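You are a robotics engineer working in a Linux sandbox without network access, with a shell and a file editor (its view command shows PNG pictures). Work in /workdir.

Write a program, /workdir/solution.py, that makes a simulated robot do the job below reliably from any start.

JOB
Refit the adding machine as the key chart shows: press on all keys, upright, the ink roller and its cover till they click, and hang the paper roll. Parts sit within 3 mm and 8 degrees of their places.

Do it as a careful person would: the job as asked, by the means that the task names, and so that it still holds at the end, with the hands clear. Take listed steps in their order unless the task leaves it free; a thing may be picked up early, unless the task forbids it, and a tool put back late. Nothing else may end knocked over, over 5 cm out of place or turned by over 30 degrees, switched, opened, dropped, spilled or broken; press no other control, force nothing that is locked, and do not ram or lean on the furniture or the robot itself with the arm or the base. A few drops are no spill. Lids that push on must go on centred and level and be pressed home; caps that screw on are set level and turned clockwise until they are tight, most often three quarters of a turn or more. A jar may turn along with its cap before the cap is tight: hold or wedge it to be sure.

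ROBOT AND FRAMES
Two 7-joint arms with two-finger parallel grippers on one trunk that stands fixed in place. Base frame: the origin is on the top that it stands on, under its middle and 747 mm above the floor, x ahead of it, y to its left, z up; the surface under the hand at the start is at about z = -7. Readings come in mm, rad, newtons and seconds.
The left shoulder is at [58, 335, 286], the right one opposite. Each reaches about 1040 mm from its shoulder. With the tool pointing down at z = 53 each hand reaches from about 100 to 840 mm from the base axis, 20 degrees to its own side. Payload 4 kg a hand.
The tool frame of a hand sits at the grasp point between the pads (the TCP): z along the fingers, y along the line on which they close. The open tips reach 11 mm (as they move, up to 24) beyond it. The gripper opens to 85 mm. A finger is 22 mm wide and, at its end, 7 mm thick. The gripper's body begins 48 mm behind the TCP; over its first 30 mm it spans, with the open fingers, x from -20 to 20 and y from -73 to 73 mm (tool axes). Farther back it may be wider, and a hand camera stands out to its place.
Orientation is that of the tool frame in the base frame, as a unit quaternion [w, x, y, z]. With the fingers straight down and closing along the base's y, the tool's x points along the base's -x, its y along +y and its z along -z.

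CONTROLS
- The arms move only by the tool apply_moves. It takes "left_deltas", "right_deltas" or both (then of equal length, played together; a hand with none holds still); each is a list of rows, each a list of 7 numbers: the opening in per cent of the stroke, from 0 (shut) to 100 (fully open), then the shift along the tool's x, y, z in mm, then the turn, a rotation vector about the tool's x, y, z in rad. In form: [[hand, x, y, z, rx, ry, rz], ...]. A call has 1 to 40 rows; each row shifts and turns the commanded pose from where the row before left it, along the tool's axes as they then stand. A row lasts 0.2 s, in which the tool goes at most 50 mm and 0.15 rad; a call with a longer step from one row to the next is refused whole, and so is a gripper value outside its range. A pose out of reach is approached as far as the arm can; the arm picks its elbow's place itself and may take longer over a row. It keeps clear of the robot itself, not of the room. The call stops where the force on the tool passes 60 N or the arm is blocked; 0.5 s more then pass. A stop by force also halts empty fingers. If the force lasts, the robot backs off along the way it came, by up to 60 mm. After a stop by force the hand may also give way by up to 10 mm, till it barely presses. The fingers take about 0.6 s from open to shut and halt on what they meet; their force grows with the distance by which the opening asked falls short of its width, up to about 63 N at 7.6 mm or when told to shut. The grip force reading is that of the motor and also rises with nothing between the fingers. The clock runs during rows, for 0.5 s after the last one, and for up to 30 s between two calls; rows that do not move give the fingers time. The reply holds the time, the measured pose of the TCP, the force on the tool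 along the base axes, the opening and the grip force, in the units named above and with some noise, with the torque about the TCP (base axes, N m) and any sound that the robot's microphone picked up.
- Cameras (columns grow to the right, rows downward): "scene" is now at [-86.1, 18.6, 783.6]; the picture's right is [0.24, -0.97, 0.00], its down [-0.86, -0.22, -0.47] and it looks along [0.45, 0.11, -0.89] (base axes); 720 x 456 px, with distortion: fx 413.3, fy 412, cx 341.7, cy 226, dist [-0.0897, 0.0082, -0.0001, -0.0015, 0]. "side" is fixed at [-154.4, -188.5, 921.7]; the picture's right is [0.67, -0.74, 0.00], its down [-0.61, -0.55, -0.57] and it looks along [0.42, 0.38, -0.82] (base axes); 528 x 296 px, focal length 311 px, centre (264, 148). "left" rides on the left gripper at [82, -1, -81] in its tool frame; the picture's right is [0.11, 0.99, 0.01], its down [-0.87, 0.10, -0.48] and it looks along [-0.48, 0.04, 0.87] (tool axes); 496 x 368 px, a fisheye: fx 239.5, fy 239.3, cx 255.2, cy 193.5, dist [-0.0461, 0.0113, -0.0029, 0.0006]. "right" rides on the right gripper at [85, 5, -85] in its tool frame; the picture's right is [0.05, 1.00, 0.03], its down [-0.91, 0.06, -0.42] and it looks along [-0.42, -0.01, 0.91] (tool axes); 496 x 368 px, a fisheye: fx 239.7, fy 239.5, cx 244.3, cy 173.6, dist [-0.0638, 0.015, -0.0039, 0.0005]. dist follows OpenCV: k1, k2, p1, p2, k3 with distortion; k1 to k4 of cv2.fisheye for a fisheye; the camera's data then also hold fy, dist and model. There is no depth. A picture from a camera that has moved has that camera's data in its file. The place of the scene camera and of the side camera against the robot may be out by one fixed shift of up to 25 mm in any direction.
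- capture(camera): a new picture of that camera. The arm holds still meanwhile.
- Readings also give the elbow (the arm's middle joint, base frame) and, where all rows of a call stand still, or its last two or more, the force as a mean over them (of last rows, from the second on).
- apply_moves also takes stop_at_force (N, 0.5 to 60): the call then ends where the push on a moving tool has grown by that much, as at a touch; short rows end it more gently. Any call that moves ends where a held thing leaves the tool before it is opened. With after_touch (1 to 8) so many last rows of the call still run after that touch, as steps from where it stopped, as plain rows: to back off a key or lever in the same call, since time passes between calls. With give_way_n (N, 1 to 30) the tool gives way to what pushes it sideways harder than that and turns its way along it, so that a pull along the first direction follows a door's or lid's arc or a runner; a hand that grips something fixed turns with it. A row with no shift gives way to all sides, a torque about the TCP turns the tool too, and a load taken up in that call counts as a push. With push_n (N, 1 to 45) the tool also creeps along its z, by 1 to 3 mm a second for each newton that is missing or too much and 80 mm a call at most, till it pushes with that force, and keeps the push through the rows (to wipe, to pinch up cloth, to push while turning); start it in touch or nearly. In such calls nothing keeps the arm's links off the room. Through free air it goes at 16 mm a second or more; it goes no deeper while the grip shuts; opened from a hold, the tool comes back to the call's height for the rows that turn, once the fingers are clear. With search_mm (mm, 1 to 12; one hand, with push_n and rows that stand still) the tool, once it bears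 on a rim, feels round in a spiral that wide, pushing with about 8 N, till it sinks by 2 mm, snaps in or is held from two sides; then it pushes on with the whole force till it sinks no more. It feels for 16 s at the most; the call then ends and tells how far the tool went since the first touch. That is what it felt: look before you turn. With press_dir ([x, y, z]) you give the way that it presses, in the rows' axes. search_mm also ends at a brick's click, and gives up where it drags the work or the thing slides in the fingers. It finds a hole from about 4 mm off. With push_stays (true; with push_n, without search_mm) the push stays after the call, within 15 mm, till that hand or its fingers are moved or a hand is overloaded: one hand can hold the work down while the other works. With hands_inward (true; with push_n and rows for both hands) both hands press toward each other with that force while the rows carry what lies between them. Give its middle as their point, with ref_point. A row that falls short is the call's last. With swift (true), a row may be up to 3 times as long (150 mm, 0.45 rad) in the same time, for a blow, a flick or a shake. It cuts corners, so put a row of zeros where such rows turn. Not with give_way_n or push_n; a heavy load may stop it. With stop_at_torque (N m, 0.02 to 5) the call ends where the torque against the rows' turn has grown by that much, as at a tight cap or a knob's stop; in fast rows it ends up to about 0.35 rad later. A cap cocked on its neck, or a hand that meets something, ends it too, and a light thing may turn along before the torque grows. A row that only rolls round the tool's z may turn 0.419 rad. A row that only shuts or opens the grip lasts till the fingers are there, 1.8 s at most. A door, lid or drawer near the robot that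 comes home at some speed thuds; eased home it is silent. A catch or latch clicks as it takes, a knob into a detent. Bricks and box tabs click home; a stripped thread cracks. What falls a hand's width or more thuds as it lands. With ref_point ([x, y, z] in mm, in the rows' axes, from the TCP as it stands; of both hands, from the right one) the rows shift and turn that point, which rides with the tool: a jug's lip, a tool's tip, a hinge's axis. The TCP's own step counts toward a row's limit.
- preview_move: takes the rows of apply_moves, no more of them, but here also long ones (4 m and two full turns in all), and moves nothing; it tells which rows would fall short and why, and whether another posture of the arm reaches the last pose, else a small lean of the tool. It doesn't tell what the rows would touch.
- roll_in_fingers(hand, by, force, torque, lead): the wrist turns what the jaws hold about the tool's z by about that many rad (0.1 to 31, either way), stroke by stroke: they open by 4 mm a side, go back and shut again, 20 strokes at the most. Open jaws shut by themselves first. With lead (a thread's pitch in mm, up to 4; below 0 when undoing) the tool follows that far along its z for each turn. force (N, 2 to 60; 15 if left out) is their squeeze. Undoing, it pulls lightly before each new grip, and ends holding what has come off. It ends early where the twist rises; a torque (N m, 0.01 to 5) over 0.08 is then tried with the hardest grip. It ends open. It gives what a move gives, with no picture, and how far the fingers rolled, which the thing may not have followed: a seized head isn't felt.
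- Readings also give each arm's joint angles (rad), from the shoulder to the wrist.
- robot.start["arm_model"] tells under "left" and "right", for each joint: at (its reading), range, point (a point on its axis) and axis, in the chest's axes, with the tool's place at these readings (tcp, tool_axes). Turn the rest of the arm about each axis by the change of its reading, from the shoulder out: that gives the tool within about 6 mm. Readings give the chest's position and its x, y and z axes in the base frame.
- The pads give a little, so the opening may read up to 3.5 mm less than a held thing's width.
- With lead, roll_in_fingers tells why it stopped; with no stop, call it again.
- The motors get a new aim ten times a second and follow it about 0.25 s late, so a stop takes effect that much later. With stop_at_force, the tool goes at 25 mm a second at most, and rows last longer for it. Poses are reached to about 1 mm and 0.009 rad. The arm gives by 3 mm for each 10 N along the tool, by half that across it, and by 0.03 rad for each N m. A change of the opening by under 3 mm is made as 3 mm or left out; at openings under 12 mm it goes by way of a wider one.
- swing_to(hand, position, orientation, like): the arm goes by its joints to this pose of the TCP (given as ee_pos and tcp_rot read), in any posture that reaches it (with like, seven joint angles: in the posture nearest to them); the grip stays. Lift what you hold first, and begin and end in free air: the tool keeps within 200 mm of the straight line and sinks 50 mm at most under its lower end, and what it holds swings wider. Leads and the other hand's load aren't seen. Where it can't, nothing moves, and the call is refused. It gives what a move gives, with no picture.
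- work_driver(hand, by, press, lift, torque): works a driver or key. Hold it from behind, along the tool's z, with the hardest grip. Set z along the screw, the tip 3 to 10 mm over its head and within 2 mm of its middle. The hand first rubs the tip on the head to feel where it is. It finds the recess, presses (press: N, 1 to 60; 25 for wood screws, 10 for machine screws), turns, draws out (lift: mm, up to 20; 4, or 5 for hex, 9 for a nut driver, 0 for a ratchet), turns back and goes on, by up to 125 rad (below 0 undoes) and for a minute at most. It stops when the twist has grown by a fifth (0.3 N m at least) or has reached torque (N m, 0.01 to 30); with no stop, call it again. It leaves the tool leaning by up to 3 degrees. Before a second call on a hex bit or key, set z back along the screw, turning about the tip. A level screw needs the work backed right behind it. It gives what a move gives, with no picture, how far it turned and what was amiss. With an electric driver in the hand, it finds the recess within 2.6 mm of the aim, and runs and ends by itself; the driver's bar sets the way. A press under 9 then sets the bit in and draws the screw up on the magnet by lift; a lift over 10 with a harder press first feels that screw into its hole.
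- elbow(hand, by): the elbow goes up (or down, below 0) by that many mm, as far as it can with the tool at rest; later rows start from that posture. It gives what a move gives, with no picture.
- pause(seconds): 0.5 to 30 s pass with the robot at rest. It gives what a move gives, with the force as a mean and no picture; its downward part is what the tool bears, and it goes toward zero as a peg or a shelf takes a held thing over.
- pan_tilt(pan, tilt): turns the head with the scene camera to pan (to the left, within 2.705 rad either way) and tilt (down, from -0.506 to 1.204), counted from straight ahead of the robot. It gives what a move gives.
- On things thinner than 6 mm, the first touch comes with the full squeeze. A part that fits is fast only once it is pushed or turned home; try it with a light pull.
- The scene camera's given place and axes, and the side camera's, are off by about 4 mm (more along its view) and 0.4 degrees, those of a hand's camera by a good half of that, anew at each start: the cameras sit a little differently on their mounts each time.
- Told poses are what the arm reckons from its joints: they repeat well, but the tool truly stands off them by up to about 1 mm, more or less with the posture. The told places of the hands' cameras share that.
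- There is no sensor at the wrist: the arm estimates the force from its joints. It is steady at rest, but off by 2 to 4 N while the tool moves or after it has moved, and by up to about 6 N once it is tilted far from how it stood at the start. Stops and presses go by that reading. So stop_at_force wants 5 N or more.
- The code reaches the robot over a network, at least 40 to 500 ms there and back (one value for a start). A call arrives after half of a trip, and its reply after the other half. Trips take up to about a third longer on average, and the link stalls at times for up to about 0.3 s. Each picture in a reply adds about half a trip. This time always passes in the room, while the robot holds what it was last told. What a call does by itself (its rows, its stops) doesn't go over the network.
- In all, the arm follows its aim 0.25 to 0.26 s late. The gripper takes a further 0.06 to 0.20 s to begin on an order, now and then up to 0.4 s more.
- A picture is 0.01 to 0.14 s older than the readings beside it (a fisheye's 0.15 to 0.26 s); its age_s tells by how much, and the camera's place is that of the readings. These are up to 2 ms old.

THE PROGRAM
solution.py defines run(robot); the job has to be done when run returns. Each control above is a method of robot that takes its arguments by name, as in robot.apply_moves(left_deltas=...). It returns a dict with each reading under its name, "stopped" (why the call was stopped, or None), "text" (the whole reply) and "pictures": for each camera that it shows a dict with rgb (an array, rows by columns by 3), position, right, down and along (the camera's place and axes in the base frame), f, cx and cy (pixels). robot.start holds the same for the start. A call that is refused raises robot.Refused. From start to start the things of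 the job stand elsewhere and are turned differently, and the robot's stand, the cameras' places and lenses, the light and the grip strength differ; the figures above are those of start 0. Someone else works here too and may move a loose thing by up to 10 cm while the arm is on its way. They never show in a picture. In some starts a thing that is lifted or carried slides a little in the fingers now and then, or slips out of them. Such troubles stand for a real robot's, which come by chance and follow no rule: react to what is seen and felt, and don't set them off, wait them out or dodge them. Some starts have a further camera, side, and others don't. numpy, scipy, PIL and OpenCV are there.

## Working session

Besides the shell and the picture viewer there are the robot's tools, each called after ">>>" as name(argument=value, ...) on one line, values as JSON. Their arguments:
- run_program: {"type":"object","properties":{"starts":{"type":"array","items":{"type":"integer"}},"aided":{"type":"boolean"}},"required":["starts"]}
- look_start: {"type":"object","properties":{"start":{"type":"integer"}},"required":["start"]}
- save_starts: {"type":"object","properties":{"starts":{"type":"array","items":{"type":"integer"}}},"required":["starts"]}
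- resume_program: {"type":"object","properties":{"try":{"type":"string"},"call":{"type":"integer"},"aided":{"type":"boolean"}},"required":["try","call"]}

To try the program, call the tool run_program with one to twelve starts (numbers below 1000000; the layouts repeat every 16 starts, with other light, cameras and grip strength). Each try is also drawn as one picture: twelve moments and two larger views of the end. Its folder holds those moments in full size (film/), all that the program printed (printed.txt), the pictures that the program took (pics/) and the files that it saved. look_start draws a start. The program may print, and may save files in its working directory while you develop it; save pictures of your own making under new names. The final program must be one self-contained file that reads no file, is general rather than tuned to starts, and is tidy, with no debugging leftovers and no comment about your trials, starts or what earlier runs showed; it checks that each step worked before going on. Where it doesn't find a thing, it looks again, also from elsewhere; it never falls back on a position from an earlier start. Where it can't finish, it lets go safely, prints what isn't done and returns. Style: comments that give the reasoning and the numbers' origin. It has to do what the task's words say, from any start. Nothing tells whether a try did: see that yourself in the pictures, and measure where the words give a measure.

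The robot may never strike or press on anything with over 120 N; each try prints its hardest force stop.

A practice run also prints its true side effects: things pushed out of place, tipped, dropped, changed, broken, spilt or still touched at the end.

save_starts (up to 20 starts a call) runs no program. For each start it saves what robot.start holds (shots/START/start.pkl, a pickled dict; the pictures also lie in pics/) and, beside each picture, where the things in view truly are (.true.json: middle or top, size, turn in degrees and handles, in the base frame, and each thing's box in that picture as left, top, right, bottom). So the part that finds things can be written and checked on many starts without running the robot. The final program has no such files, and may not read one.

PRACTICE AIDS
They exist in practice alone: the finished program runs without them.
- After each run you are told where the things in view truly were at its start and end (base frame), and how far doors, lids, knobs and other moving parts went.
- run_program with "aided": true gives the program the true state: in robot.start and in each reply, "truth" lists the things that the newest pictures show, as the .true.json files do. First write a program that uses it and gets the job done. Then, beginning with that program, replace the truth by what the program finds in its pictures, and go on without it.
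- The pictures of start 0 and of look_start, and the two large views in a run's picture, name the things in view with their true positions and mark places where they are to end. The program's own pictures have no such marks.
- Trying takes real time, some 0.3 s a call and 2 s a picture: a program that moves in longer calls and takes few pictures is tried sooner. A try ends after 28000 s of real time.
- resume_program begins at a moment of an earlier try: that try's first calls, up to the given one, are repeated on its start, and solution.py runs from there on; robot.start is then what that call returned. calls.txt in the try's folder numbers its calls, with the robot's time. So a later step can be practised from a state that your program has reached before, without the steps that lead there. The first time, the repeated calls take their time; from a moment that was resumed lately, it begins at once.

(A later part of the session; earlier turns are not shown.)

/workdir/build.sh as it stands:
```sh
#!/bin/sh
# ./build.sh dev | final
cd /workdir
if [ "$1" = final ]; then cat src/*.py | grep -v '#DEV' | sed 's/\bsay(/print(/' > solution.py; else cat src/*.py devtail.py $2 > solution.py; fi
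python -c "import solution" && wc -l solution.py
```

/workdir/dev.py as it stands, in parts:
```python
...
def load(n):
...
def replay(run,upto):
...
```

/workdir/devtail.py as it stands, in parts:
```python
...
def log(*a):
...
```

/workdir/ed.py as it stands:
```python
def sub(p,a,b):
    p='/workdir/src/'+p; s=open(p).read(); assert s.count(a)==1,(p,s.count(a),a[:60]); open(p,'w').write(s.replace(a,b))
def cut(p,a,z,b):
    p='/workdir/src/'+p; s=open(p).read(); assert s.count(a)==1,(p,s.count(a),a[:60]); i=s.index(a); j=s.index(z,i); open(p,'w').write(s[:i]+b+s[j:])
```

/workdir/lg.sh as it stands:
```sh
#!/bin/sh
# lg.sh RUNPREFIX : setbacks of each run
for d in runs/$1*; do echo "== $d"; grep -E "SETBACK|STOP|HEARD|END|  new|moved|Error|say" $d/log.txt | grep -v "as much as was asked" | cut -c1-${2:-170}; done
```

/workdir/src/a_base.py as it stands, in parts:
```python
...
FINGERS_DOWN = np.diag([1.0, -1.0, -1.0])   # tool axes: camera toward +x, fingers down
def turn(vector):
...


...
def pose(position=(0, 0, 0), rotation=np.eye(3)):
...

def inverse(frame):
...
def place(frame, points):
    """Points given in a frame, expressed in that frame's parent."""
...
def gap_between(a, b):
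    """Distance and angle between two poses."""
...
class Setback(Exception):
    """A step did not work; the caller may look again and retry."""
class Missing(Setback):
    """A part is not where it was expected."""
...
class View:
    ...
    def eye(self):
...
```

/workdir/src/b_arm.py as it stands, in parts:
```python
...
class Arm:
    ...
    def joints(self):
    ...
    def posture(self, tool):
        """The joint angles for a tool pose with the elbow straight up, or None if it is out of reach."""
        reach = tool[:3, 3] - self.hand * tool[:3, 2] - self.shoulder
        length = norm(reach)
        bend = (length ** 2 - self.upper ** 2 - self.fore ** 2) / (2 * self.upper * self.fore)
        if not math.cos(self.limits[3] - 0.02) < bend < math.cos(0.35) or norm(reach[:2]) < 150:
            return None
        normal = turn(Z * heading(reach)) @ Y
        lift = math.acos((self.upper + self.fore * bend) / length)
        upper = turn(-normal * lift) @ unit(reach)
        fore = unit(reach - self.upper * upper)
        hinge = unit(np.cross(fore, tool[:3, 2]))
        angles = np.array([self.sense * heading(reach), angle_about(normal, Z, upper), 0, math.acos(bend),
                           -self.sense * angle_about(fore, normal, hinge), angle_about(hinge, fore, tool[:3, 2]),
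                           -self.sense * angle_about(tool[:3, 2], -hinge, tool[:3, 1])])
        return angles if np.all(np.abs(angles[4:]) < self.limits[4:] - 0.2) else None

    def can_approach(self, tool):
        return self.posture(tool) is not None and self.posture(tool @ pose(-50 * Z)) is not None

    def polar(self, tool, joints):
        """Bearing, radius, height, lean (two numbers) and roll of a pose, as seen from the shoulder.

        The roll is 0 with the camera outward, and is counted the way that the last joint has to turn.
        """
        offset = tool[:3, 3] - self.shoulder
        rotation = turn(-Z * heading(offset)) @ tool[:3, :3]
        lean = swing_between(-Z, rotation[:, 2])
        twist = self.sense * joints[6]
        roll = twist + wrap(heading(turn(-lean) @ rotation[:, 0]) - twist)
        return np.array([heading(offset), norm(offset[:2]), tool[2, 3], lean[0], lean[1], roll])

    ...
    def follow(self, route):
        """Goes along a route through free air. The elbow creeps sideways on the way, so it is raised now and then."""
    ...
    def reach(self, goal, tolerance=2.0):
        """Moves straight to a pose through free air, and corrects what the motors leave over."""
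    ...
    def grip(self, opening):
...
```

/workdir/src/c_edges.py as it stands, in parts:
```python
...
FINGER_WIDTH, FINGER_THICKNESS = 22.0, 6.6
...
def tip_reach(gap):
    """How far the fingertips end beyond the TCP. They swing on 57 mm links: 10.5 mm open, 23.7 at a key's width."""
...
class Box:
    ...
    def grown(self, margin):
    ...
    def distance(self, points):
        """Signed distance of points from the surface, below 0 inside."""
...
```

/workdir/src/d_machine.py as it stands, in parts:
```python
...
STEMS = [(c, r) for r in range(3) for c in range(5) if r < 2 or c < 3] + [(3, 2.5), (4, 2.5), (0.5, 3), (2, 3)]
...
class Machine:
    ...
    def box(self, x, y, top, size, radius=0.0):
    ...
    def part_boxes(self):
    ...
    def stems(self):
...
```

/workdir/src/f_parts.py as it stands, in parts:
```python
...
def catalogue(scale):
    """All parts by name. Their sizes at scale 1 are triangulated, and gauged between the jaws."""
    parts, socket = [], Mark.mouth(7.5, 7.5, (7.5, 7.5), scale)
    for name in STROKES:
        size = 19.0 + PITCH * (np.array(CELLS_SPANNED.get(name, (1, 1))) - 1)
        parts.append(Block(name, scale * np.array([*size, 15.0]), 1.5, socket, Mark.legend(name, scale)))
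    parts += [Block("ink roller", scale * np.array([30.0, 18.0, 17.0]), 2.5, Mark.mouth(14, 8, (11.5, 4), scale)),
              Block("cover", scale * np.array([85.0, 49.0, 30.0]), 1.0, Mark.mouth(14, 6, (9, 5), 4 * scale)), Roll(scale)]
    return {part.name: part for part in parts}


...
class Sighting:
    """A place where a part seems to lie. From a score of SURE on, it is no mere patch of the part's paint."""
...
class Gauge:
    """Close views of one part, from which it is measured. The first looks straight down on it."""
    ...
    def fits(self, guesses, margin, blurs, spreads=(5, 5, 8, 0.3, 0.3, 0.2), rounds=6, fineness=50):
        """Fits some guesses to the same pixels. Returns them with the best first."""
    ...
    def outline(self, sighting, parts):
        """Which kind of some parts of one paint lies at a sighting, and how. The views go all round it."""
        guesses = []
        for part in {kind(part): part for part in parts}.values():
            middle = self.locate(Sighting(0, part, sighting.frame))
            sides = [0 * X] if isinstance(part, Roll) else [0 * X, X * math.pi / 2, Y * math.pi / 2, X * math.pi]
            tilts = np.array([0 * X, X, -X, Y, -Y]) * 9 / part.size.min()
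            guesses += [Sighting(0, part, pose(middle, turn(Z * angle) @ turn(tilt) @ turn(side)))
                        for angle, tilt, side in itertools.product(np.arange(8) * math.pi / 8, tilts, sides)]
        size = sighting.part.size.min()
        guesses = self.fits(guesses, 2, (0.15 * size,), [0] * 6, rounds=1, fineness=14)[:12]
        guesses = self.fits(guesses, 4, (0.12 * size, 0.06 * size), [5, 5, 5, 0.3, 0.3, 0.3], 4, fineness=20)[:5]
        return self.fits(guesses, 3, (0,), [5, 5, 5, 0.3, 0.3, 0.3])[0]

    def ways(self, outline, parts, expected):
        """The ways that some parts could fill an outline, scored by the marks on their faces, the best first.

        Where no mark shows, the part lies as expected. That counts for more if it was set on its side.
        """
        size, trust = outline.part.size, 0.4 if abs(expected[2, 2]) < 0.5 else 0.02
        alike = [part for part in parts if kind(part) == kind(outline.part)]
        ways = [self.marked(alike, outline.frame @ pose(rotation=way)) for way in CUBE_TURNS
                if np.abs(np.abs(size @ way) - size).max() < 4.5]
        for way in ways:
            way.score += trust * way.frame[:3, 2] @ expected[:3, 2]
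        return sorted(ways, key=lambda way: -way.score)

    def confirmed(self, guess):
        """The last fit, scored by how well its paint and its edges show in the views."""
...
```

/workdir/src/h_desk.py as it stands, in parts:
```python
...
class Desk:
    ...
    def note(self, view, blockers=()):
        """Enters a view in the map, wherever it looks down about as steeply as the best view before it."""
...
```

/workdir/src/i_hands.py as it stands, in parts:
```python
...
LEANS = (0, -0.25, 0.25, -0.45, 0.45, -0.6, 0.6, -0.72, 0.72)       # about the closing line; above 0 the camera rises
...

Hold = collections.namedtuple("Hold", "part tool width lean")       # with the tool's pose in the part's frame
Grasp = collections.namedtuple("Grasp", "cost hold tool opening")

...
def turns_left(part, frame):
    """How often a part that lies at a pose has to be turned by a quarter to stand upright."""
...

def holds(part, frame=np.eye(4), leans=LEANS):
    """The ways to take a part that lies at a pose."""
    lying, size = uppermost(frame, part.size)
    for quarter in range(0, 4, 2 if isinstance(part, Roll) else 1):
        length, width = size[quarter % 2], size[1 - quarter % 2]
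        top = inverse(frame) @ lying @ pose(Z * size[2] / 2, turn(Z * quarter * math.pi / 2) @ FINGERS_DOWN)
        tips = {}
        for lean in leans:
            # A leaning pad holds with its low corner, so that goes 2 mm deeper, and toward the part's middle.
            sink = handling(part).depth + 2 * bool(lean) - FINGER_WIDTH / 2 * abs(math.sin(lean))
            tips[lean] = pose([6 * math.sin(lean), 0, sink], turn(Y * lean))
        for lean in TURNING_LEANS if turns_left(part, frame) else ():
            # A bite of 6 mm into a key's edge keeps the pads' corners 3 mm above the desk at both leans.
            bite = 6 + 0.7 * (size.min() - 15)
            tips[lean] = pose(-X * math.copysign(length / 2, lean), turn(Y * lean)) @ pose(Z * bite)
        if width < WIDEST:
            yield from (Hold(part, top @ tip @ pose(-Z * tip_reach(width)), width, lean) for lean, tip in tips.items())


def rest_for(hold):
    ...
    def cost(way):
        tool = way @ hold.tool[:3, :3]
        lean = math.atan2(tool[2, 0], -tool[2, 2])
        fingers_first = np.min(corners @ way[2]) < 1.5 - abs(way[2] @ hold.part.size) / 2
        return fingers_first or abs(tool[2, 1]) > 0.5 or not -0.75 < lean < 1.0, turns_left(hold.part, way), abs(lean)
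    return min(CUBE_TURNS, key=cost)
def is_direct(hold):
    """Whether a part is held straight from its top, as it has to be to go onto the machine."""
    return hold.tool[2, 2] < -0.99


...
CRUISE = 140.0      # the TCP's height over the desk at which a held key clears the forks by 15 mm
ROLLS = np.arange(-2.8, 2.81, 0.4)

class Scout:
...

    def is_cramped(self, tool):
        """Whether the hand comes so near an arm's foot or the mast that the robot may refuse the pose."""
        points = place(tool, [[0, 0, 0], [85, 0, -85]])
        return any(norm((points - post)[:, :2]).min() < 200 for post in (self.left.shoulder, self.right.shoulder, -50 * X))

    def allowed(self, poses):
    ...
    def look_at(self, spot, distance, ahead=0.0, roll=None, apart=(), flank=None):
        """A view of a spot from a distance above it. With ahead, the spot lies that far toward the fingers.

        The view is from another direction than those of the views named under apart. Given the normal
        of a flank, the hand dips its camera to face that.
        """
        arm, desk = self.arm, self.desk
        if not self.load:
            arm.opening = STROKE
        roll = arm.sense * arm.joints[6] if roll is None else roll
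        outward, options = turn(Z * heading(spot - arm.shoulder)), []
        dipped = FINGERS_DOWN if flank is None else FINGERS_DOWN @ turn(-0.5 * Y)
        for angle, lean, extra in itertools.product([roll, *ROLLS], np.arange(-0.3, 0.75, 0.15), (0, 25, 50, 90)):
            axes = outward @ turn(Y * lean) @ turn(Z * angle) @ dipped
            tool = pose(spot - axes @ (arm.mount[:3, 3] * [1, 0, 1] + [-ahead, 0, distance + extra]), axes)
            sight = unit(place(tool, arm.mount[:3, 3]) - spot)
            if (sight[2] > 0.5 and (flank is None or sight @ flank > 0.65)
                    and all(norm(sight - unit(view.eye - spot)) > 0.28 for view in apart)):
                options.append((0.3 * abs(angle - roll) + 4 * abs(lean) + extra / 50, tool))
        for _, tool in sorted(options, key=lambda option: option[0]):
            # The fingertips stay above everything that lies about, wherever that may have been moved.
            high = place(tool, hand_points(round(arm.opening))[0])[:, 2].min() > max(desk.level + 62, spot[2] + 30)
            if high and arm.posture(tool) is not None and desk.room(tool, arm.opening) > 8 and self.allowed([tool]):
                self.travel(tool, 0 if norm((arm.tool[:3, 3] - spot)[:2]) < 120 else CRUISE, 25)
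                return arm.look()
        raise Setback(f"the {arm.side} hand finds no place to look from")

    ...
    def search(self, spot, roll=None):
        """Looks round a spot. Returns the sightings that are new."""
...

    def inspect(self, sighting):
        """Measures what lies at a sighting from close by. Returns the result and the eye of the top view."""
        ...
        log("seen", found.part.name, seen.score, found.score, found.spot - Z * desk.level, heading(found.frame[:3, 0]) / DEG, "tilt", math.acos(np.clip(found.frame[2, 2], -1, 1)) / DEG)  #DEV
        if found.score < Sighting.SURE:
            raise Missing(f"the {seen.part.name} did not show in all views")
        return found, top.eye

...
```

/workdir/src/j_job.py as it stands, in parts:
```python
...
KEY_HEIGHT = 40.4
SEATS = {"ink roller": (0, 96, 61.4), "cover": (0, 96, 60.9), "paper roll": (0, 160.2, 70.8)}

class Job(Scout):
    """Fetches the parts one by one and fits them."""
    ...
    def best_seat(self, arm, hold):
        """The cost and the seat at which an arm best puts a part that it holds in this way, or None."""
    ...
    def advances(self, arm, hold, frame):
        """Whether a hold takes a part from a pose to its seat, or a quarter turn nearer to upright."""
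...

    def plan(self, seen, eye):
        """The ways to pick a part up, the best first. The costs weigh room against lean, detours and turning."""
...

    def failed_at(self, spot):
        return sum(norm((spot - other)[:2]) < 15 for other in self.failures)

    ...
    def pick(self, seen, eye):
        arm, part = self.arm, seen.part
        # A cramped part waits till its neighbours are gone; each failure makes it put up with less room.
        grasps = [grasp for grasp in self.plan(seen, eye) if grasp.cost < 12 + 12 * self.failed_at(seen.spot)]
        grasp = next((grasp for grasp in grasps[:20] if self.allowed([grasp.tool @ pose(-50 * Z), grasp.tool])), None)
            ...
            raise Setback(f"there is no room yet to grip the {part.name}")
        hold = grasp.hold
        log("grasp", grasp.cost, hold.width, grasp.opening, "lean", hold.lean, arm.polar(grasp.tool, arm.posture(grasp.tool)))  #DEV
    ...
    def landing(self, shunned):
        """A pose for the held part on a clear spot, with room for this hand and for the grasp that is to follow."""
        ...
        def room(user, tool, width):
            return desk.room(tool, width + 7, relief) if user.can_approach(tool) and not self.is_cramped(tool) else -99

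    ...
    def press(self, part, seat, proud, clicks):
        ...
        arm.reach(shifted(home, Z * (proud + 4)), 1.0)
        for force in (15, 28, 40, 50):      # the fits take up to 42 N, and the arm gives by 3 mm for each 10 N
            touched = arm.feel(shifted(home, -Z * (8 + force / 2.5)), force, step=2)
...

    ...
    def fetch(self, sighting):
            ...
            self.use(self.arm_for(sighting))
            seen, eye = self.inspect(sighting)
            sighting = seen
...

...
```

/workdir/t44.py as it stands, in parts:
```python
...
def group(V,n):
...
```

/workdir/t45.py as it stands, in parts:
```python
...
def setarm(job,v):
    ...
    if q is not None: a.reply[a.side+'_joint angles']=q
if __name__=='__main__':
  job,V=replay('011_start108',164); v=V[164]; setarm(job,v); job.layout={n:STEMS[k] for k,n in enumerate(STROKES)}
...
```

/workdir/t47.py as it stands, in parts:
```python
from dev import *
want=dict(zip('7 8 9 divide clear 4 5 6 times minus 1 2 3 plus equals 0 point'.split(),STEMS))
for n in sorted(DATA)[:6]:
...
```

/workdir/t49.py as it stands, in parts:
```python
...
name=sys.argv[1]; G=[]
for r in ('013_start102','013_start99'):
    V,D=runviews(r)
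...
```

View /workdir/v/m.png

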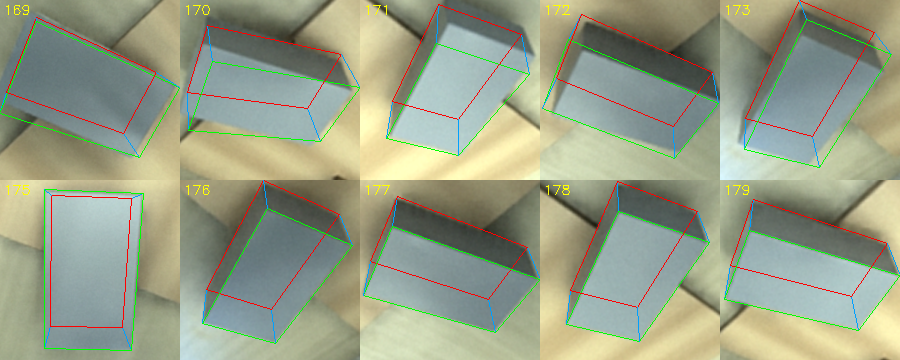

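```bash
cd /workdir && grep -hE -A3 "landed (ink|cover|paper)" runs/013_start102/log.txt runs/013_start99/log.txt | grep -E "landed|press" | cut -c1-110; python - <<'EOF'
from ed import *
sub('f_parts.py','np.array([30.0, 18.0, 17.0]), 2.5','np.array([29.8, 17.8, 16.2]), 3.0')
sub('f_parts.py','np.array([85.0, 49.0, 30.0]), 1.0','np.array([84.3, 48.4, 28.7]), 1.2')
sub('j_job.py','(0, 96, 61.4), "cover": (0, 96, 60.9)','(0, 96, 61.4), "cover": (0, 96, 61.5)')
cut('f_parts.py','''        size = sighting.part.size.min()
''','''    def ways(self''','''        size = sighting.part.size.min()
        spreads = [size / 2] * 3 + [0.3] * 3
        guesses = self.fits(guesses, 0.2 * size, (0.15 * size,), [0] * 6, rounds=1, fineness=14)[:12]
        guesses = self.fits(guesses, 0.4 * size, (0.15 * size, 0.07 * size), spreads, 4, fineness=22)[:5]
        return self.fits(guesses, 0.25 * size, (0.06 * size, 0), spreads, 4)[0]

''')
# posture: no flipped or straight wrist
sub('b_arm.py','''        return angles if np.all(np.abs(angles[4:]) < self.limits[4:] - 0.2) else None
''','''        # Near a straight wrist the arm would swing its elbow out to follow.
        bent = angles[5] > 0.35 and abs(angles[4]) < 1.5
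        return angles if bent and np.all(np.abs(angles[5:]) < self.limits[5:] - 0.2) else None

    def elbow_at(self, angles):
        return self.shoulder + self.upper * turn(Z * self.sense * angles[0]) @ turn(Y * angles[1]) @ Z
''')
cut('b_arm.py','''    def can_approach(self''','''    def polar(self''','')
sub('i_hands.py','''    def is_cramped(self, tool):''','''    def room(self, arm, tool, gap, relief=(), boxes=(), approach=(0,)):
        """How far an arm stays from everything at a pose and on the way in; -99 if that is out of reach."""
        postures = [arm.posture(tool @ pose(-back * Z)) for back in approach]
        if any(angles is None for angles in postures):
            return -99
        elbow = [wall.distance(arm.elbow_at(postures[0])) - ELBOW_RADIUS for wall in self.desk.walls]
        return min(elbow + [self.desk.room(tool @ pose(-back * Z), gap, relief, boxes) for back in approach])

    def is_cramped(self, tool):''')
sub('i_hands.py','''ROLLS = np.arange''','''ELBOW_RADIUS = 55.0
APPROACH = (0, 20, 45)      # distances from a grasp at which the way in is checked
ROLLS = np.arange''')
sub('i_hands.py','if high and arm.posture(tool) is not None and desk.room(tool, arm.opening) > 8 and','if high and self.room(arm, tool, arm.opening) > 8 and')
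sub('j_job.py','''            return desk.room(tool, width + 7, relief) if user.can_approach(tool) and not self.is_cramped(tool) else -99''',
'''            return -99 if self.is_cramped(tool) else self.room(user, tool, width + 7, relief, approach=APPROACH[::2])''')
# skewed holds
sub('i_hands.py','''Hold = collections.namedtuple("Hold", "part tool width lean")       # with the tool's pose in the part's frame
''','''SKEWS = (-0.45, -0.22, 0.22, 0.45)      # a part that cannot be gripped square is taken by two corners, and set down

# tool: its pose in the part's frame. width: of the part. span: what the jaws have to clear, more if they are askew.
Hold = collections.namedtuple("Hold", "part tool width span lean")
''')
sub('i_hands.py','def holds(part, frame=np.eye(4), leans=LEANS):','def holds(part, frame=np.eye(4), leans=LEANS, skews=(0,)):')
sub('i_hands.py','''    for quarter in range(0, 4, 2 if isinstance(part, Roll) else 1):''','''    for quarter, skew in itertools.product(range(0, 4, 2 if isinstance(part, Roll) else 1), skews):''')
sub('i_hands.py','''turn(Z * quarter * math.pi / 2) @ FINGERS_DOWN)
''','''turn(Z * (quarter * math.pi / 2 + skew)) @ FINGERS_DOWN)
        span = width * math.cos(skew) + min(length, 1.6 * FINGER_WIDTH) * abs(math.sin(skew))
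''')
sub('i_hands.py','''            yield from (Hold(part, top @ tip @ pose(-Z * tip_reach(width)), width, lean) for lean, tip in tips.items())''','''            for lean, tip in tips.items():
                yield Hold(part, top @ tip @ pose(-Z * tip_reach(width)), width, span, lean)''')
sub('i_hands.py','''    return hold.tool[2, 2] < -0.99''','''    return hold.tool[2, 2] < -0.99 and hold.span == hold.width''')
sub('i_hands.py','''abs(tool[2, 1]) > 0.5 or''','''abs(tool[2, 1]) > 0.1 or''')
cut('j_job.py','''    def plan(self''','''    def failed_at''','''    def plan(self, seen, eye, skews):
        """The ways to pick a part up, the best first. The costs weigh room against lean, detours and turning."""
        arm, part, machine = self.arm, seen.part, self.machine
        relief = self.desk.relief(part.box(seen.frame).grown(2.5), eye)
        boxes = [box for box in (*machine.stems(), *machine.part_boxes()) if box.distance(seen.spot) < 60]
        grasps, upright = [], not turns_left(part, seen.frame)
        for hold in holds(part, seen.frame, skews=skews):
            tool = seen.frame @ hold.tool
            if arm.posture(tool) is None:
                continue
            rooms = {play: self.room(arm, tool, hold.span + play, relief, boxes, APPROACH) for play in (9, 5)}
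            cost, play = min((max(0, 4 - room) ** 2 / 3 + (9 - play) / 4, play) for play, room in rooms.items())
            seat = self.best_seat(arm, hold)
            cost += seat[0] if seat else 5 if upright or self.advances(arm, hold, seen.frame) else 9
            cost += hold.span / 30 + 4 * min(abs(hold.lean), 0.72) + 2 * abs(tool[2, 1])
            cost += 0.2 * abs(arm.posture(tool)[6] - arm.joints[6])
            cost += 4 * sum(np.all(np.array(gap_between(tool, tried)) < [15, 0.2]) for tried in self.tried_grasps)
            grasps.append(Grasp(cost, hold, tool, hold.span + play))
        return sorted(grasps, key=lambda grasp: grasp.cost)

    def choose(self, seen, eye):
        """A cramped part waits till its neighbours are gone; each failure makes it put up with less room."""
        for skews in ([0], SKEWS):
            for grasp in self.plan(seen, eye, skews)[:15]:
                if (grasp.cost < 12 + 12 * self.failed_at(seen.spot)
                        and self.allowed([grasp.tool @ pose(-50 * Z), grasp.tool])):
                    return grasp
        raise Setback(f"there is no room yet to grip the {seen.part.name}")

''')
cut('j_job.py','''        # A cramped part waits till its neighbours are gone; each failure makes it put up with less room.
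        grasps''','''        hold = grasp.hold''','''        grasp = self.choose(seen, eye)
''')
# the least score falls with each failure
sub('i_hands.py','def inspect(self, sighting):','def inspect(self, sighting, least):')
sub('i_hands.py','''        if found.score < Sighting.SURE:
            raise Missing(f"the {seen.part.name} did not show''','''        if found.score < least:
            raise Missing(f"the {seen.part.name} did not show''')
sub('j_job.py','self.inspect(sighting)','self.inspect(sighting, Sighting.SURE - 0.06 * self.failed_at(sighting.spot))')
EOF
cat > t48.py <<'EOF'
from dev import *
from t45 import setarm
from t44 import group
LAY={n:STEMS[k] for k,n in enumerate('7 8 9 divide clear 4 5 6 times minus 1 2 3 plus equals 0 point'.split())}
def prep(run,n):
    job,V=replay(run,n); v=V[n]; setarm(job,v); job.layout=LAY; vs,l=group(V,n); job.desk.note(vs[0])
    return job,Sighting(1,job.parts[v.pname],v.pframe),vs
if __name__=='__main__':
  for run,n in (('013_start101',158),('013_start108',170)):
    job,seen,vs=prep(run,n)
    for sk in ([0],SKEWS):
        t=time.time(); G=job.plan(seen,vs[0].eye,sk); print(len(G),time.time()-t)
        for g in G[:3]: print('%.1f'%g.cost,g.hold.lean,'%.1f'%g.opening,g.tool[:3,2],job.arm.posture(g.tool))
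    job.load=(job.choose(seen,vs[0].eye) if n==170 else G[0]).hold; t=time.time(); f=job.landing([]); print(f[:3,3],f[2,2],job.arm.posture(f@job.load.tool),time.time()-t)
  job,seen,vs=prep('013_start102',173); g=Gauge(vs); o=g.outline(Sighting(0,seen.part,pose([360,-337,13])),[seen.part]); print(g.confirmed(o).spot)
EOF
python t48.py
```

```text
1671 c938 p168   landed ink roller True [-0.01  0.29  0.3 ] [-1.1  1.8  1.6] 0 17.60
1680 c943 p168   press 15 True [0.18 1.47 0.21] 1
1791 c994 p182   landed cover True [0.3 0.6 0.1] [-1.7 -0.3  1.8] 0 47.70
1799 c999 p182   press 15 True [0.1  0.56 0.75] 0
1802 c1000 p182   press 28 True [-0.3   0.26 -0.35] 1
1885 c1040 p190   landed paper roll True [ 0.11 -0.09 -0.27] [0.7 1.  2.1] 0 45.60
1559 c894 p174   landed ink roller True [-0.16  0.52 -0.49] [0.5 1.9 0.7] 0 18.90
1567 c899 p174   press 15 True [ 0.33 -0.2   0.37] 0
1570 c900 p174   press 28 True [ 0.33 -0.4   0.27] 0
1573 c901 p174   press 40 True [0.33 0.1  0.27] 0
1718 c977 p189   landed cover True [0.15 0.35 0.13] [ 0.5 -1.8  1.8] 0 50.80
1727 c982 p189   press 15 True [ 0.6  -0.05  0.31] 0
1730 c983 p189   press 28 True [ 0.1  -0.25 -0.79] 1
1811 c1020 p197   landed paper roll True [ 0.55  0.61 -0.48] [ 2.6 -1.9 -0.6] 0 48.60
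3 0.1033182144165039
46.9 -0.72 28.4 [-0.64  0.16 -0.75] [-0.06  0.82  0.    2.49  0.38  0.57 -0.09]
725.8 -0.6 28.4 [-0.13 -0.55 -0.83] [-1.22  0.72  0.    2.47 -0.11  0.55  0.01]
2124.6 -0.72 28.4 [-0.16 -0.64 -0.75] [-1.24  0.8   0.    2.37 -0.1   0.69  0.  ]
10 0.1760544776916504
8.7 -0.6 34.9 [-0.55 -0.12 -0.83] [-0.44  0.73  0.    2.51  0.27  0.51 -0.04]
9.2 -0.72 34.9 [-0.65 -0.14 -0.75] [-0.41  0.8   0.    2.41  0.22  0.65 -0.02]
50.3 -0.72 32.2 [-0.66  0.01 -0.75] [-0.24  0.81  0.    2.45  0.3   0.61 -0.05]
[251.   -15.     4.51] 1.0 [1.08 1.01 0.   1.34 0.02 1.39 0.02] 0.0710000991821289
21 0.29047656059265137
9.6 0 26.6 [ 0.  0. -1.] [0.07 0.58 0.   2.17 0.   0.39 2.39]
9.8 0 22.9 [ 0.  0. -1.] [0.07 0.58 0.   2.17 0.   0.39 0.82]
10.2 0 26.6 [ 0.  0. -1.] [ 0.07  0.58  0.    2.17  0.    0.39 -0.75]
101 1.1517372131347656
9.7 0 29.2 [ 0.  0. -1.] [0.07 0.58 0.   2.17 0.   0.39 2.17]
9.7 0 29.2 [ 0.  0. -1.] [0.07 0.58 0.   2.17 0.   0.39 2.61]
9.8 0 30.9 [ 0.  0. -1.] [0.07 0.58 0.   2.17 0.   0.39 1.94]
[443.   193.     1.63] 0.0 [ 0.34  0.66  0.    1.99  0.    0.49 -2.15] 1.0377910137176514
  confirmed 0.44631392 [1. 1. 1. 1. 1.]
[ 358.41 -331.76   15.73]
```

```bash
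cd /workdir && grep -hE -A5 "landed ink" runs/013_start99/log.txt | tail -2 | cut -c1-110; python - <<'EOF'
from ed import *
cut('b_arm.py','''        # Near a straight wrist''','''    def elbow_at''','''        # To bend the wrist backward, through straight, the arm would swing its elbow out.
        return angles if abs(angles[4]) < 1.4 and np.all(np.abs(angles[5:]) < self.limits[5:] - 0.2) else None

''')
EOF
python t48.py | tail -12; grep -h "press" runs/009_*/log.txt runs/01[13]_*/log.txt | python -c "
import sys,re,numpy as np,collections
D=collections.defaultdict(list)
for l in sys.stdin:
    m=re.search(r'press (\d+) (\w+) \[(.*?)\].* (\d+)\s*$',l)
    if m: D[int(m[1]),int(m[4])>0].append(float(m[3].split()[2]))
for k in sorted(D): print(k,len(D[k]),np.percentile(D[k],[0,10,50,90,100]).round(1))"
```

```text
1577 c902 p174   press 50 True [ 0.23 -0.2  -1.03] 1
1602 c917 p179   ways [(0.02, 'cover', 0.0, 0.0, 1.0), (-0.52, 'cover', -0.0, -0.0, -1.0)]
[395.   305.     4.51] 1.0 [-0.47  0.75  0.    2.19 -0.98  0.69 -0.31] 0.1549065113067627
25 0.40456247329711914
9.6 0 26.6 [ 0.  0. -1.] [0.07 0.58 0.   2.17 0.   0.39 2.39]
9.8 0 22.9 [ 0.  0. -1.] [0.07 0.58 0.   2.17 0.   0.39 0.82]
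10.2 0 26.6 [ 0.  0. -1.] [ 0.07  0.58  0.    2.17  0.    0.39 -0.75]
103 1.3215703964233398
9.7 0 29.2 [ 0.  0. -1.] [0.07 0.58 0.   2.17 0.   0.39 2.17]
9.7 0 29.2 [ 0.  0. -1.] [0.07 0.58 0.   2.17 0.   0.39 2.61]
9.8 0 30.9 [ 0.  0. -1.] [0.07 0.58 0.   2.17 0.   0.39 1.94]
[347.   193.     1.63] 0.0 [ 0.45  0.57  0.    2.28 -0.    0.29 -1.85] 0.22150850296020508
  confirmed 0.44631392 [1. 1. 1. 1. 1.]
[ 358.41 -331.76   15.73]
(15, False) 43 [-0.4  0.2  0.5  0.9  1.2]
(15, True) 84 [-4.5 -1.5 -0.8 -0.   0.3]
(28, False) 1 [0.3 0.3 0.3 0.3 0.3]
(28, True) 42 [-1.5 -1.1 -0.7 -0.2 -0. ]
(40, False) 1 [0.3 0.3 0.3 0.3 0.3]
(50, True) 1 [-1. -1. -1. -1. -1.]
```

```bash
cd /workdir && python - <<'EOF'
from ed import *
sub('j_job.py','for force in (15, 28, 40, 50):  ','for force in (15, 28, 40, 50, 57):  ')
EOF
cat > x_drop.py <<'EOF'


_rng=np.random.default_rng(); _done=set(); _bring=Job.bring
def bring(self):
    arm,hold=self.arm,self.load; part=hold.part
    if part not in _done:
        _done.add(part)
        if _rng.random()<(0.25 if part.glyph else 0.8):
            goal=self.machine.frame@self.best_seat(arm,hold)[1]@hold.tool; goal[2,3]=max(self.desk.level+CRUISE,goal[2,3]+50)
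            route=arm.route(goal,goal[2,3]); k=_rng.integers(1,len(route)+1)
            arm.follow(route[:k]); o=arm.opening; arm.grip(hold.width+8); log('DROP',part.name,arm.tool[:3,3],place(inverse(self.machine.frame),arm.tool[:3,3])); arm.grip(o)
    return _bring(self)
Job.bring=bring
EOF
sed -i 's/|say"/|say|DROP"/' lg.sh; ./build.sh dev x_drop.py
```

```text
2332 solution.py
```

>>> run_program(starts=[101,108,103,105,106,107], aided=true)

```text
start 101: the program ran to its end; ended at 5308 s after 2531 calls; force stops 1, the hardest at 65 N; side effects: none; picture: runs/014_start101/film.png
truly, at the start (base frame, mm): adding machine middle [311.0, 122.0, 39.0], turned -89.0 degrees; paper roll middle [406.0, -201.0, 30.0], turned -90.0 degrees; seven keycap middle [287.0, 388.0, 13.0], turned 176.0 degrees; eight keycap middle [105.0, 398.0, 5.0], turned 167.0 degrees; nine keycap middle [284.0, 437.0, 13.0], turned -139.0 degrees; divide keycap middle [286.0, -227.0, 13.0], turned -83.0 degrees; clear keycap middle [418.0, 427.0, 13.0], turned -19.0 degrees; four keycap middle [204.0, 456.0, 13.0], turned 141.0 degrees; five keycap middle [229.0, 373.0, 13.0], turned -67.0 degrees; six keycap middle [117.0, 273.0, 5.0], turned 2.0 degrees; times keycap middle [332.0, 423.0, 13.0], turned 93.0 degrees; minus keycap middle [290.0, 336.0, 13.0], turned 8.0 degrees; one keycap middle [235.0, 425.0, 13.0], turned -126.0 degrees; two keycap middle [151.0, -251.0, 5.0], turned -2.0 degrees; three keycap middle [249.0, -263.0, 13.0], turned 83.0 degrees; plus keycap middle [214.0, -159.0, 13.0], turned 66.0 degrees
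truly, at the end (base frame, mm): adding machine middle [311.0, 123.0, 39.0], turned -90.0 degrees; paper roll middle [406.0, -201.0, 30.0], turned -90.0 degrees; seven keycap middle [272.0, 173.0, 38.0], turned -90.0 degrees; eight keycap middle [272.0, 148.0, 38.0], turned -89.0 degrees; nine keycap middle [272.0, 122.0, 38.0], turned -89.0 degrees; divide keycap middle [272.0, 97.0, 38.0], turned -89.0 degrees; clear keycap middle [272.0, 71.0, 38.0], turned -90.0 degrees; four keycap middle [246.0, 173.0, 38.0], turned -89.0 degrees; five keycap middle [246.0, 148.0, 38.0], turned -90.0 degrees; six keycap middle [246.0, 122.0, 38.0], turned -90.0 degrees; times keycap middle [247.0, 97.0, 38.0], turned -89.0 degrees; minus keycap middle [247.0, 71.0, 38.0], turned -91.0 degrees; one keycap middle [220.0, 173.0, 38.0], turned -90.0 degrees; two keycap middle [221.0, 147.0, 38.0], turned -89.0 degrees; three keycap middle [221.0, 122.0, 38.0], turned -90.0 degrees; plus keycap middle [208.0, 96.0, 38.0], turned -89.0 degrees
Not fitted: 0, ink roller, cover, paper roll.

start 108: the program ran to its end; ended at 4369 s after 2130 calls; force stops 0; side effects: none; picture: runs/014_start108/film.png
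truly, at the start (base frame, mm): adding machine middle [300.0, 67.0, 30.0], turned 62.0 degrees; paper roll middle [352.0, -199.0, 22.0], turned 84.0 degrees; seven keycap middle [420.0, 455.0, 7.0], turned 161.0 degrees; eight keycap middle [279.0, 306.0, 7.0], turned 9.0 degrees; nine keycap middle [228.0, 358.0, 7.0], turned -143.0 degrees; divide keycap middle [137.0, 393.0, -1.0], turned -88.0 degrees; clear keycap middle [254.0, -157.0, 7.0], turned -68.0 degrees; four keycap middle [326.0, 422.0, 7.0], turned -100.0 degrees; five keycap middle [149.0, -188.0, -1.0], turned -31.0 degrees; six keycap middle [408.0, 318.0, 7.0], turned 15.0 degrees; times keycap middle [159.0, 482.0, -1.0], turned 47.0 degrees; minus keycap middle [224.0, 287.0, 7.0], turned 87.0 degrees; one keycap middle [205.0, 485.0, -1.0], turned 125.0 degrees; two keycap middle [147.0, -243.0, -1.0], turned 84.0 degrees; three keycap middle [267.0, 379.0, 7.0], turned -145.0 degrees; plus keycap middle [262.0, -117.0, -1.0], turned 83.0 degrees
truly, at the end (base frame, mm): adding machine middle [300.0, 67.0, 30.0], turned 62.0 degrees; paper roll middle [352.0, -199.0, 22.0], turned 84.0 degrees; seven keycap middle [310.0, 9.0, 29.0], turned 62.0 degrees; eight keycap middle [321.0, 30.0, 29.0], turned 63.0 degrees; nine keycap middle [332.0, 50.0, 29.0], turned 63.0 degrees; divide keycap middle [343.0, 71.0, 29.0], turned 62.0 degrees; clear keycap middle [354.0, 92.0, 29.0], turned 62.0 degrees; four keycap middle [331.0, -2.0, 29.0], turned 62.0 degrees; five keycap middle [342.0, 19.0, 29.0], turned 62.0 degrees; six keycap middle [353.0, 40.0, 29.0], turned 62.0 degrees; times keycap middle [363.0, 60.0, 29.0], turned -28.0 degrees; minus keycap middle [374.0, 81.0, 29.0], turned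 61.0 degrees; one keycap middle [352.0, -12.0, 29.0], turned 62.0 degrees; two keycap middle [362.0, 8.0, 29.0], turned 62.0 degrees; three keycap middle [373.0, 29.0, 29.0], turned 62.0 degrees; plus keycap middle [394.0, 44.0, 29.0], turned 62.0 degrees
Not fitted: ink roller, cover, paper roll.

start 103: the program ran to its end; ended at 1707 s after 1088 calls; force stops 0; side effects: calc plus was dropped, not set down; picture: runs/014_start103/film.png
truly, at the start (base frame, mm): adding machine middle [337.0, 155.0, 33.0], turned -96.0 degrees; paper roll middle [425.0, -193.0, 24.0], turned 91.0 degrees; seven keycap middle [291.0, 363.0, 7.0], turned -50.0 degrees; eight keycap middle [403.0, 308.0, 7.0], turned -107.0 degrees; nine keycap middle [215.0, 280.0, -1.0], turned -31.0 degrees; divide keycap middle [312.0, 306.0, 7.0], turned 13.0 degrees; clear keycap middle [140.0, 376.0, -1.0], turned 131.0 degrees; four keycap middle [165.0, 286.0, -1.0], turned 133.0 degrees; five keycap middle [190.0, -197.0, -1.0], turned 27.0 degrees; six keycap middle [322.0, 416.0, 7.0], turned 57.0 degrees; times keycap middle [192.0, 345.0, -1.0], turned -64.0 degrees; minus keycap middle [238.0, -260.0, 7.0], turned -29.0 degrees; one keycap middle [238.0, 406.0, 7.0], turned -35.0 degrees; two keycap middle [181.0, -255.0, -1.0], turned 71.0 degrees; three keycap middle [323.0, 495.0, -1.0], turned -125.0 degrees; plus keycap middle [314.0, -314.0, 7.0], turned 168.0 degrees
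truly, at the end (base frame, mm): adding machine middle [337.0, 155.0, 33.0], turned -96.0 degrees; paper roll middle [425.0, -193.0, 24.0], turned 91.0 degrees; seven keycap middle [303.0, 210.0, 32.0], turned -96.0 degrees; eight keycap middle [300.0, 185.0, 32.0], turned -96.0 degrees; nine keycap middle [297.0, 159.0, 32.0], turned -97.0 degrees; divide keycap middle [294.0, 133.0, 32.0], turned -96.0 degrees; clear keycap middle [291.0, 108.0, 32.0], turned -96.0 degrees; four keycap middle [277.0, 213.0, 32.0], turned -96.0 degrees; five keycap middle [145.0, 402.0, -1.0], turned -95.0 degrees; six keycap middle [271.0, 162.0, 32.0], turned -97.0 degrees; times keycap middle [269.0, 136.0, 32.0], turned 174.0 degrees; minus keycap middle [266.0, 110.0, 32.0], turned -96.0 degrees; one keycap middle [251.0, 216.0, 32.0], turned -96.0 degrees; two keycap middle [248.0, 190.0, 32.0], turned -96.0 degrees; three keycap middle [246.0, 164.0, 32.0], turned -96.0 degrees; plus keycap middle [354.0, 31.0, -1.0], turned 88.0 degrees
Stopped: the 5 could not be set down.
Not fitted: 5, point, plus, ink roller, cover, paper roll.

start 105: the program ran to its end; ended at 2510 s after 1385 calls; force stops 0; side effects: none; picture: runs/014_start105/film.png
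truly, at the start (base frame, mm): adding machine middle [261.0, 178.0, 33.0], turned -17.0 degrees; paper roll middle [428.0, -104.0, 24.0], turned 90.0 degrees; seven keycap middle [349.0, 459.0, 7.0], turned -18.0 degrees; eight keycap middle [309.0, 472.0, 7.0], turned 63.0 degrees; nine keycap middle [252.0, 467.0, 7.0], turned 175.0 degrees; divide keycap middle [199.0, 387.0, 0.0], turned -144.0 degrees; clear keycap middle [137.0, 400.0, 0.0], turned 16.0 degrees; four keycap middle [123.0, 520.0, 0.0], turned 104.0 degrees; five keycap middle [178.0, -182.0, 0.0], turned -135.0 degrees; six keycap middle [279.0, 389.0, 7.0], turned -57.0 degrees; times keycap middle [176.0, 493.0, 0.0], turned -178.0 degrees; minus keycap middle [180.0, -138.0, 0.0], turned -36.0 degrees; one keycap middle [134.0, 360.0, 0.0], turned 26.0 degrees; two keycap middle [223.0, -170.0, 3.0], turned 107.0 degrees; three keycap middle [429.0, 372.0, 7.0], turned 106.0 degrees; plus keycap middle [326.0, -61.0, 8.0], turned -149.0 degrees
truly, at the end (base frame, mm): adding machine middle [261.0, 177.0, 33.0], turned -17.0 degrees; paper roll middle [428.0, -104.0, 24.0], turned 90.0 degrees; seven keycap middle [203.0, 155.0, 32.0], turned -17.0 degrees; eight keycap middle [226.0, 147.0, 32.0], turned -17.0 degrees; nine keycap middle [250.0, 140.0, 32.0], turned -17.0 degrees; divide keycap middle [274.0, 133.0, 32.0], turned -15.0 degrees; clear keycap middle [298.0, 126.0, 32.0], turned -17.0 degrees; four keycap middle [195.0, 131.0, 32.0], turned -17.0 degrees; five keycap middle [219.0, 124.0, 32.0], turned -17.0 degrees; six keycap middle [243.0, 116.0, 32.0], turned -17.0 degrees; times keycap middle [267.0, 109.0, 32.0], turned -17.0 degrees; minus keycap middle [291.0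, 102.0, 32.0], turned -17.0 degrees; one keycap middle [188.0, 107.0, 32.0], turned -17.0 degrees; two keycap middle [212.0, 100.0, 32.0], turned -17.0 degrees; three keycap middle [236.0, 93.0, 32.0], turned -16.0 degrees; plus keycap middle [256.0, 73.0, 32.0], turned -16.0 degrees
Stopped: the cover could not be set down.
Not fitted: cover, paper roll.

start 106: the program ran to its end; ended at 2339 s after 1342 calls; force stops 0; side effects: calc three was dropped, not set down; picture: runs/014_start106/film.png
truly, at the start (base frame, mm): adding machine middle [429.0, 154.0, 33.0], turned -180.0 degrees; paper roll middle [454.0, -126.0, 24.0], turned 85.0 degrees; seven keycap middle [396.0, 365.0, 9.0], turned -179.0 degrees; eight keycap middle [200.0, 539.0, 1.0], turned -41.0 degrees; nine keycap middle [248.0, 473.0, 9.0], turned 90.0 degrees; divide keycap middle [159.0, 330.0, 1.0], turned 165.0 degrees; clear keycap middle [188.0, 489.0, 1.0], turned 122.0 degrees; four keycap middle [407.0, 433.0, 9.0], turned 163.0 degrees; five keycap middle [288.0, -225.0, 9.0], turned 154.0 degrees; six keycap middle [256.0, 370.0, 9.0], turned 4.0 degrees; times keycap middle [191.0, 396.0, 1.0], turned 112.0 degrees; minus keycap middle [315.0, 433.0, 9.0], turned 10.0 degrees; one keycap middle [321.0, -155.0, 9.0], turned 102.0 degrees; two keycap middle [192.0, -163.0, 1.0], turned 109.0 degrees; three keycap middle [290.0, 513.0, 9.0], turned 78.0 degrees; plus keycap middle [330.0, -59.0, 9.0], turned -27.0 degrees
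truly, at the end (base frame, mm): adding machine middle [429.0, 154.0, 33.0], turned -180.0 degrees; paper roll middle [454.0, -126.0, 24.0], turned 85.0 degrees; seven keycap middle [476.0, 191.0, 31.0], turned -179.0 degrees; eight keycap middle [453.0, 191.0, 31.0], turned 180.0 degrees; nine keycap middle [429.0, 191.0, 31.0], turned 179.0 degrees; divide keycap middle [405.0, 191.0, 31.0], turned -180.0 degrees; clear keycap middle [381.0, 191.0, 31.0], turned 180.0 degrees; four keycap middle [476.0, 215.0, 31.0], turned -180.0 degrees; five keycap middle [453.0, 215.0, 31.0], turned -179.0 degrees; six keycap middle [429.0, 215.0, 31.0], turned 180.0 degrees; times keycap middle [405.0, 215.0, 31.0], turned -180.0 degrees; minus keycap middle [381.0, 214.0, 31.0], turned 180.0 degrees; one keycap middle [476.0, 239.0, 31.0], turned -180.0 degrees; two keycap middle [453.0, 239.0, 31.0], turned 180.0 degrees; three keycap middle [429.0, 238.0, 31.0], turned 178.0 degrees; plus keycap middle [405.0, 250.0, 31.0], turned -177.0 degrees
Not fitted: 3, ink roller, cover, paper roll.

start 107: the program ran to its end; ended at 2495 s after 1452 calls; force stops 0; side effects: none; picture: runs/014_start107/film.png
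truly, at the start (base frame, mm): adding machine middle [339.0, 136.0, 33.0], turned -80.0 degrees; paper roll middle [409.0, -180.0, 24.0], turned 92.0 degrees; seven keycap middle [254.0, 478.0, 7.0], turned -2.0 degrees; eight keycap middle [275.0, -188.0, 7.0], turned -172.0 degrees; nine keycap middle [331.0, 360.0, 7.0], turned -42.0 degrees; divide keycap middle [154.0, 386.0, -1.0], turned 124.0 degrees; clear keycap middle [198.0, 433.0, -1.0], turned -67.0 degrees; four keycap middle [105.0, 428.0, -1.0], turned 83.0 degrees; five keycap middle [178.0, -243.0, -1.0], turned 123.0 degrees; six keycap middle [199.0, 473.0, -1.0], turned -97.0 degrees; times keycap middle [140.0, 295.0, -1.0], turned -58.0 degrees; minus keycap middle [172.0, -172.0, -1.0], turned 98.0 degrees; one keycap middle [184.0, 325.0, -1.0], turned -90.0 degrees; two keycap middle [292.0, 289.0, 7.0], turned 152.0 degrees; three keycap middle [421.0, 443.0, 7.0], turned -76.0 degrees; plus keycap middle [222.0, -149.0, 7.0], turned 71.0 degrees
truly, at the end (base frame, mm): adding machine middle [340.0, 137.0, 33.0], turned -80.0 degrees; paper roll middle [462.0, 159.0, 63.0], turned -80.0 degrees; seven keycap middle [292.0, 180.0, 32.0], turned -80.0 degrees; eight keycap middle [297.0, 155.0, 32.0], turned -80.0 degrees; nine keycap middle [301.0, 130.0, 32.0], turned -78.0 degrees; divide keycap middle [306.0, 105.0, 32.0], turned -80.0 degrees; clear keycap middle [310.0, 80.0, 32.0], turned -80.0 degrees; four keycap middle [267.0, 176.0, 32.0], turned -80.0 degrees; five keycap middle [272.0, 151.0, 32.0], turned -81.0 degrees; six keycap middle [276.0, 126.0, 32.0], turned -80.0 degrees; times keycap middle [281.0, 101.0, 32.0], turned -80.0 degrees; minus keycap middle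 [285.0, 76.0, 32.0], turned -81.0 degrees; one keycap middle [242.0, 171.0, 32.0], turned -80.0 degrees; two keycap middle [247.0, 146.0, 32.0], turned -80.0 degrees; three keycap middle [251.0, 121.0, 32.0], turned -80.0 degrees; plus keycap middle [243.0, 94.0, 32.0], turned -82.0 degrees
  return _methods._mean(a, axis=axis, dtype=dtype,
  ret = ret.dtype.type(ret / rcount)
All parts are fitted.
```

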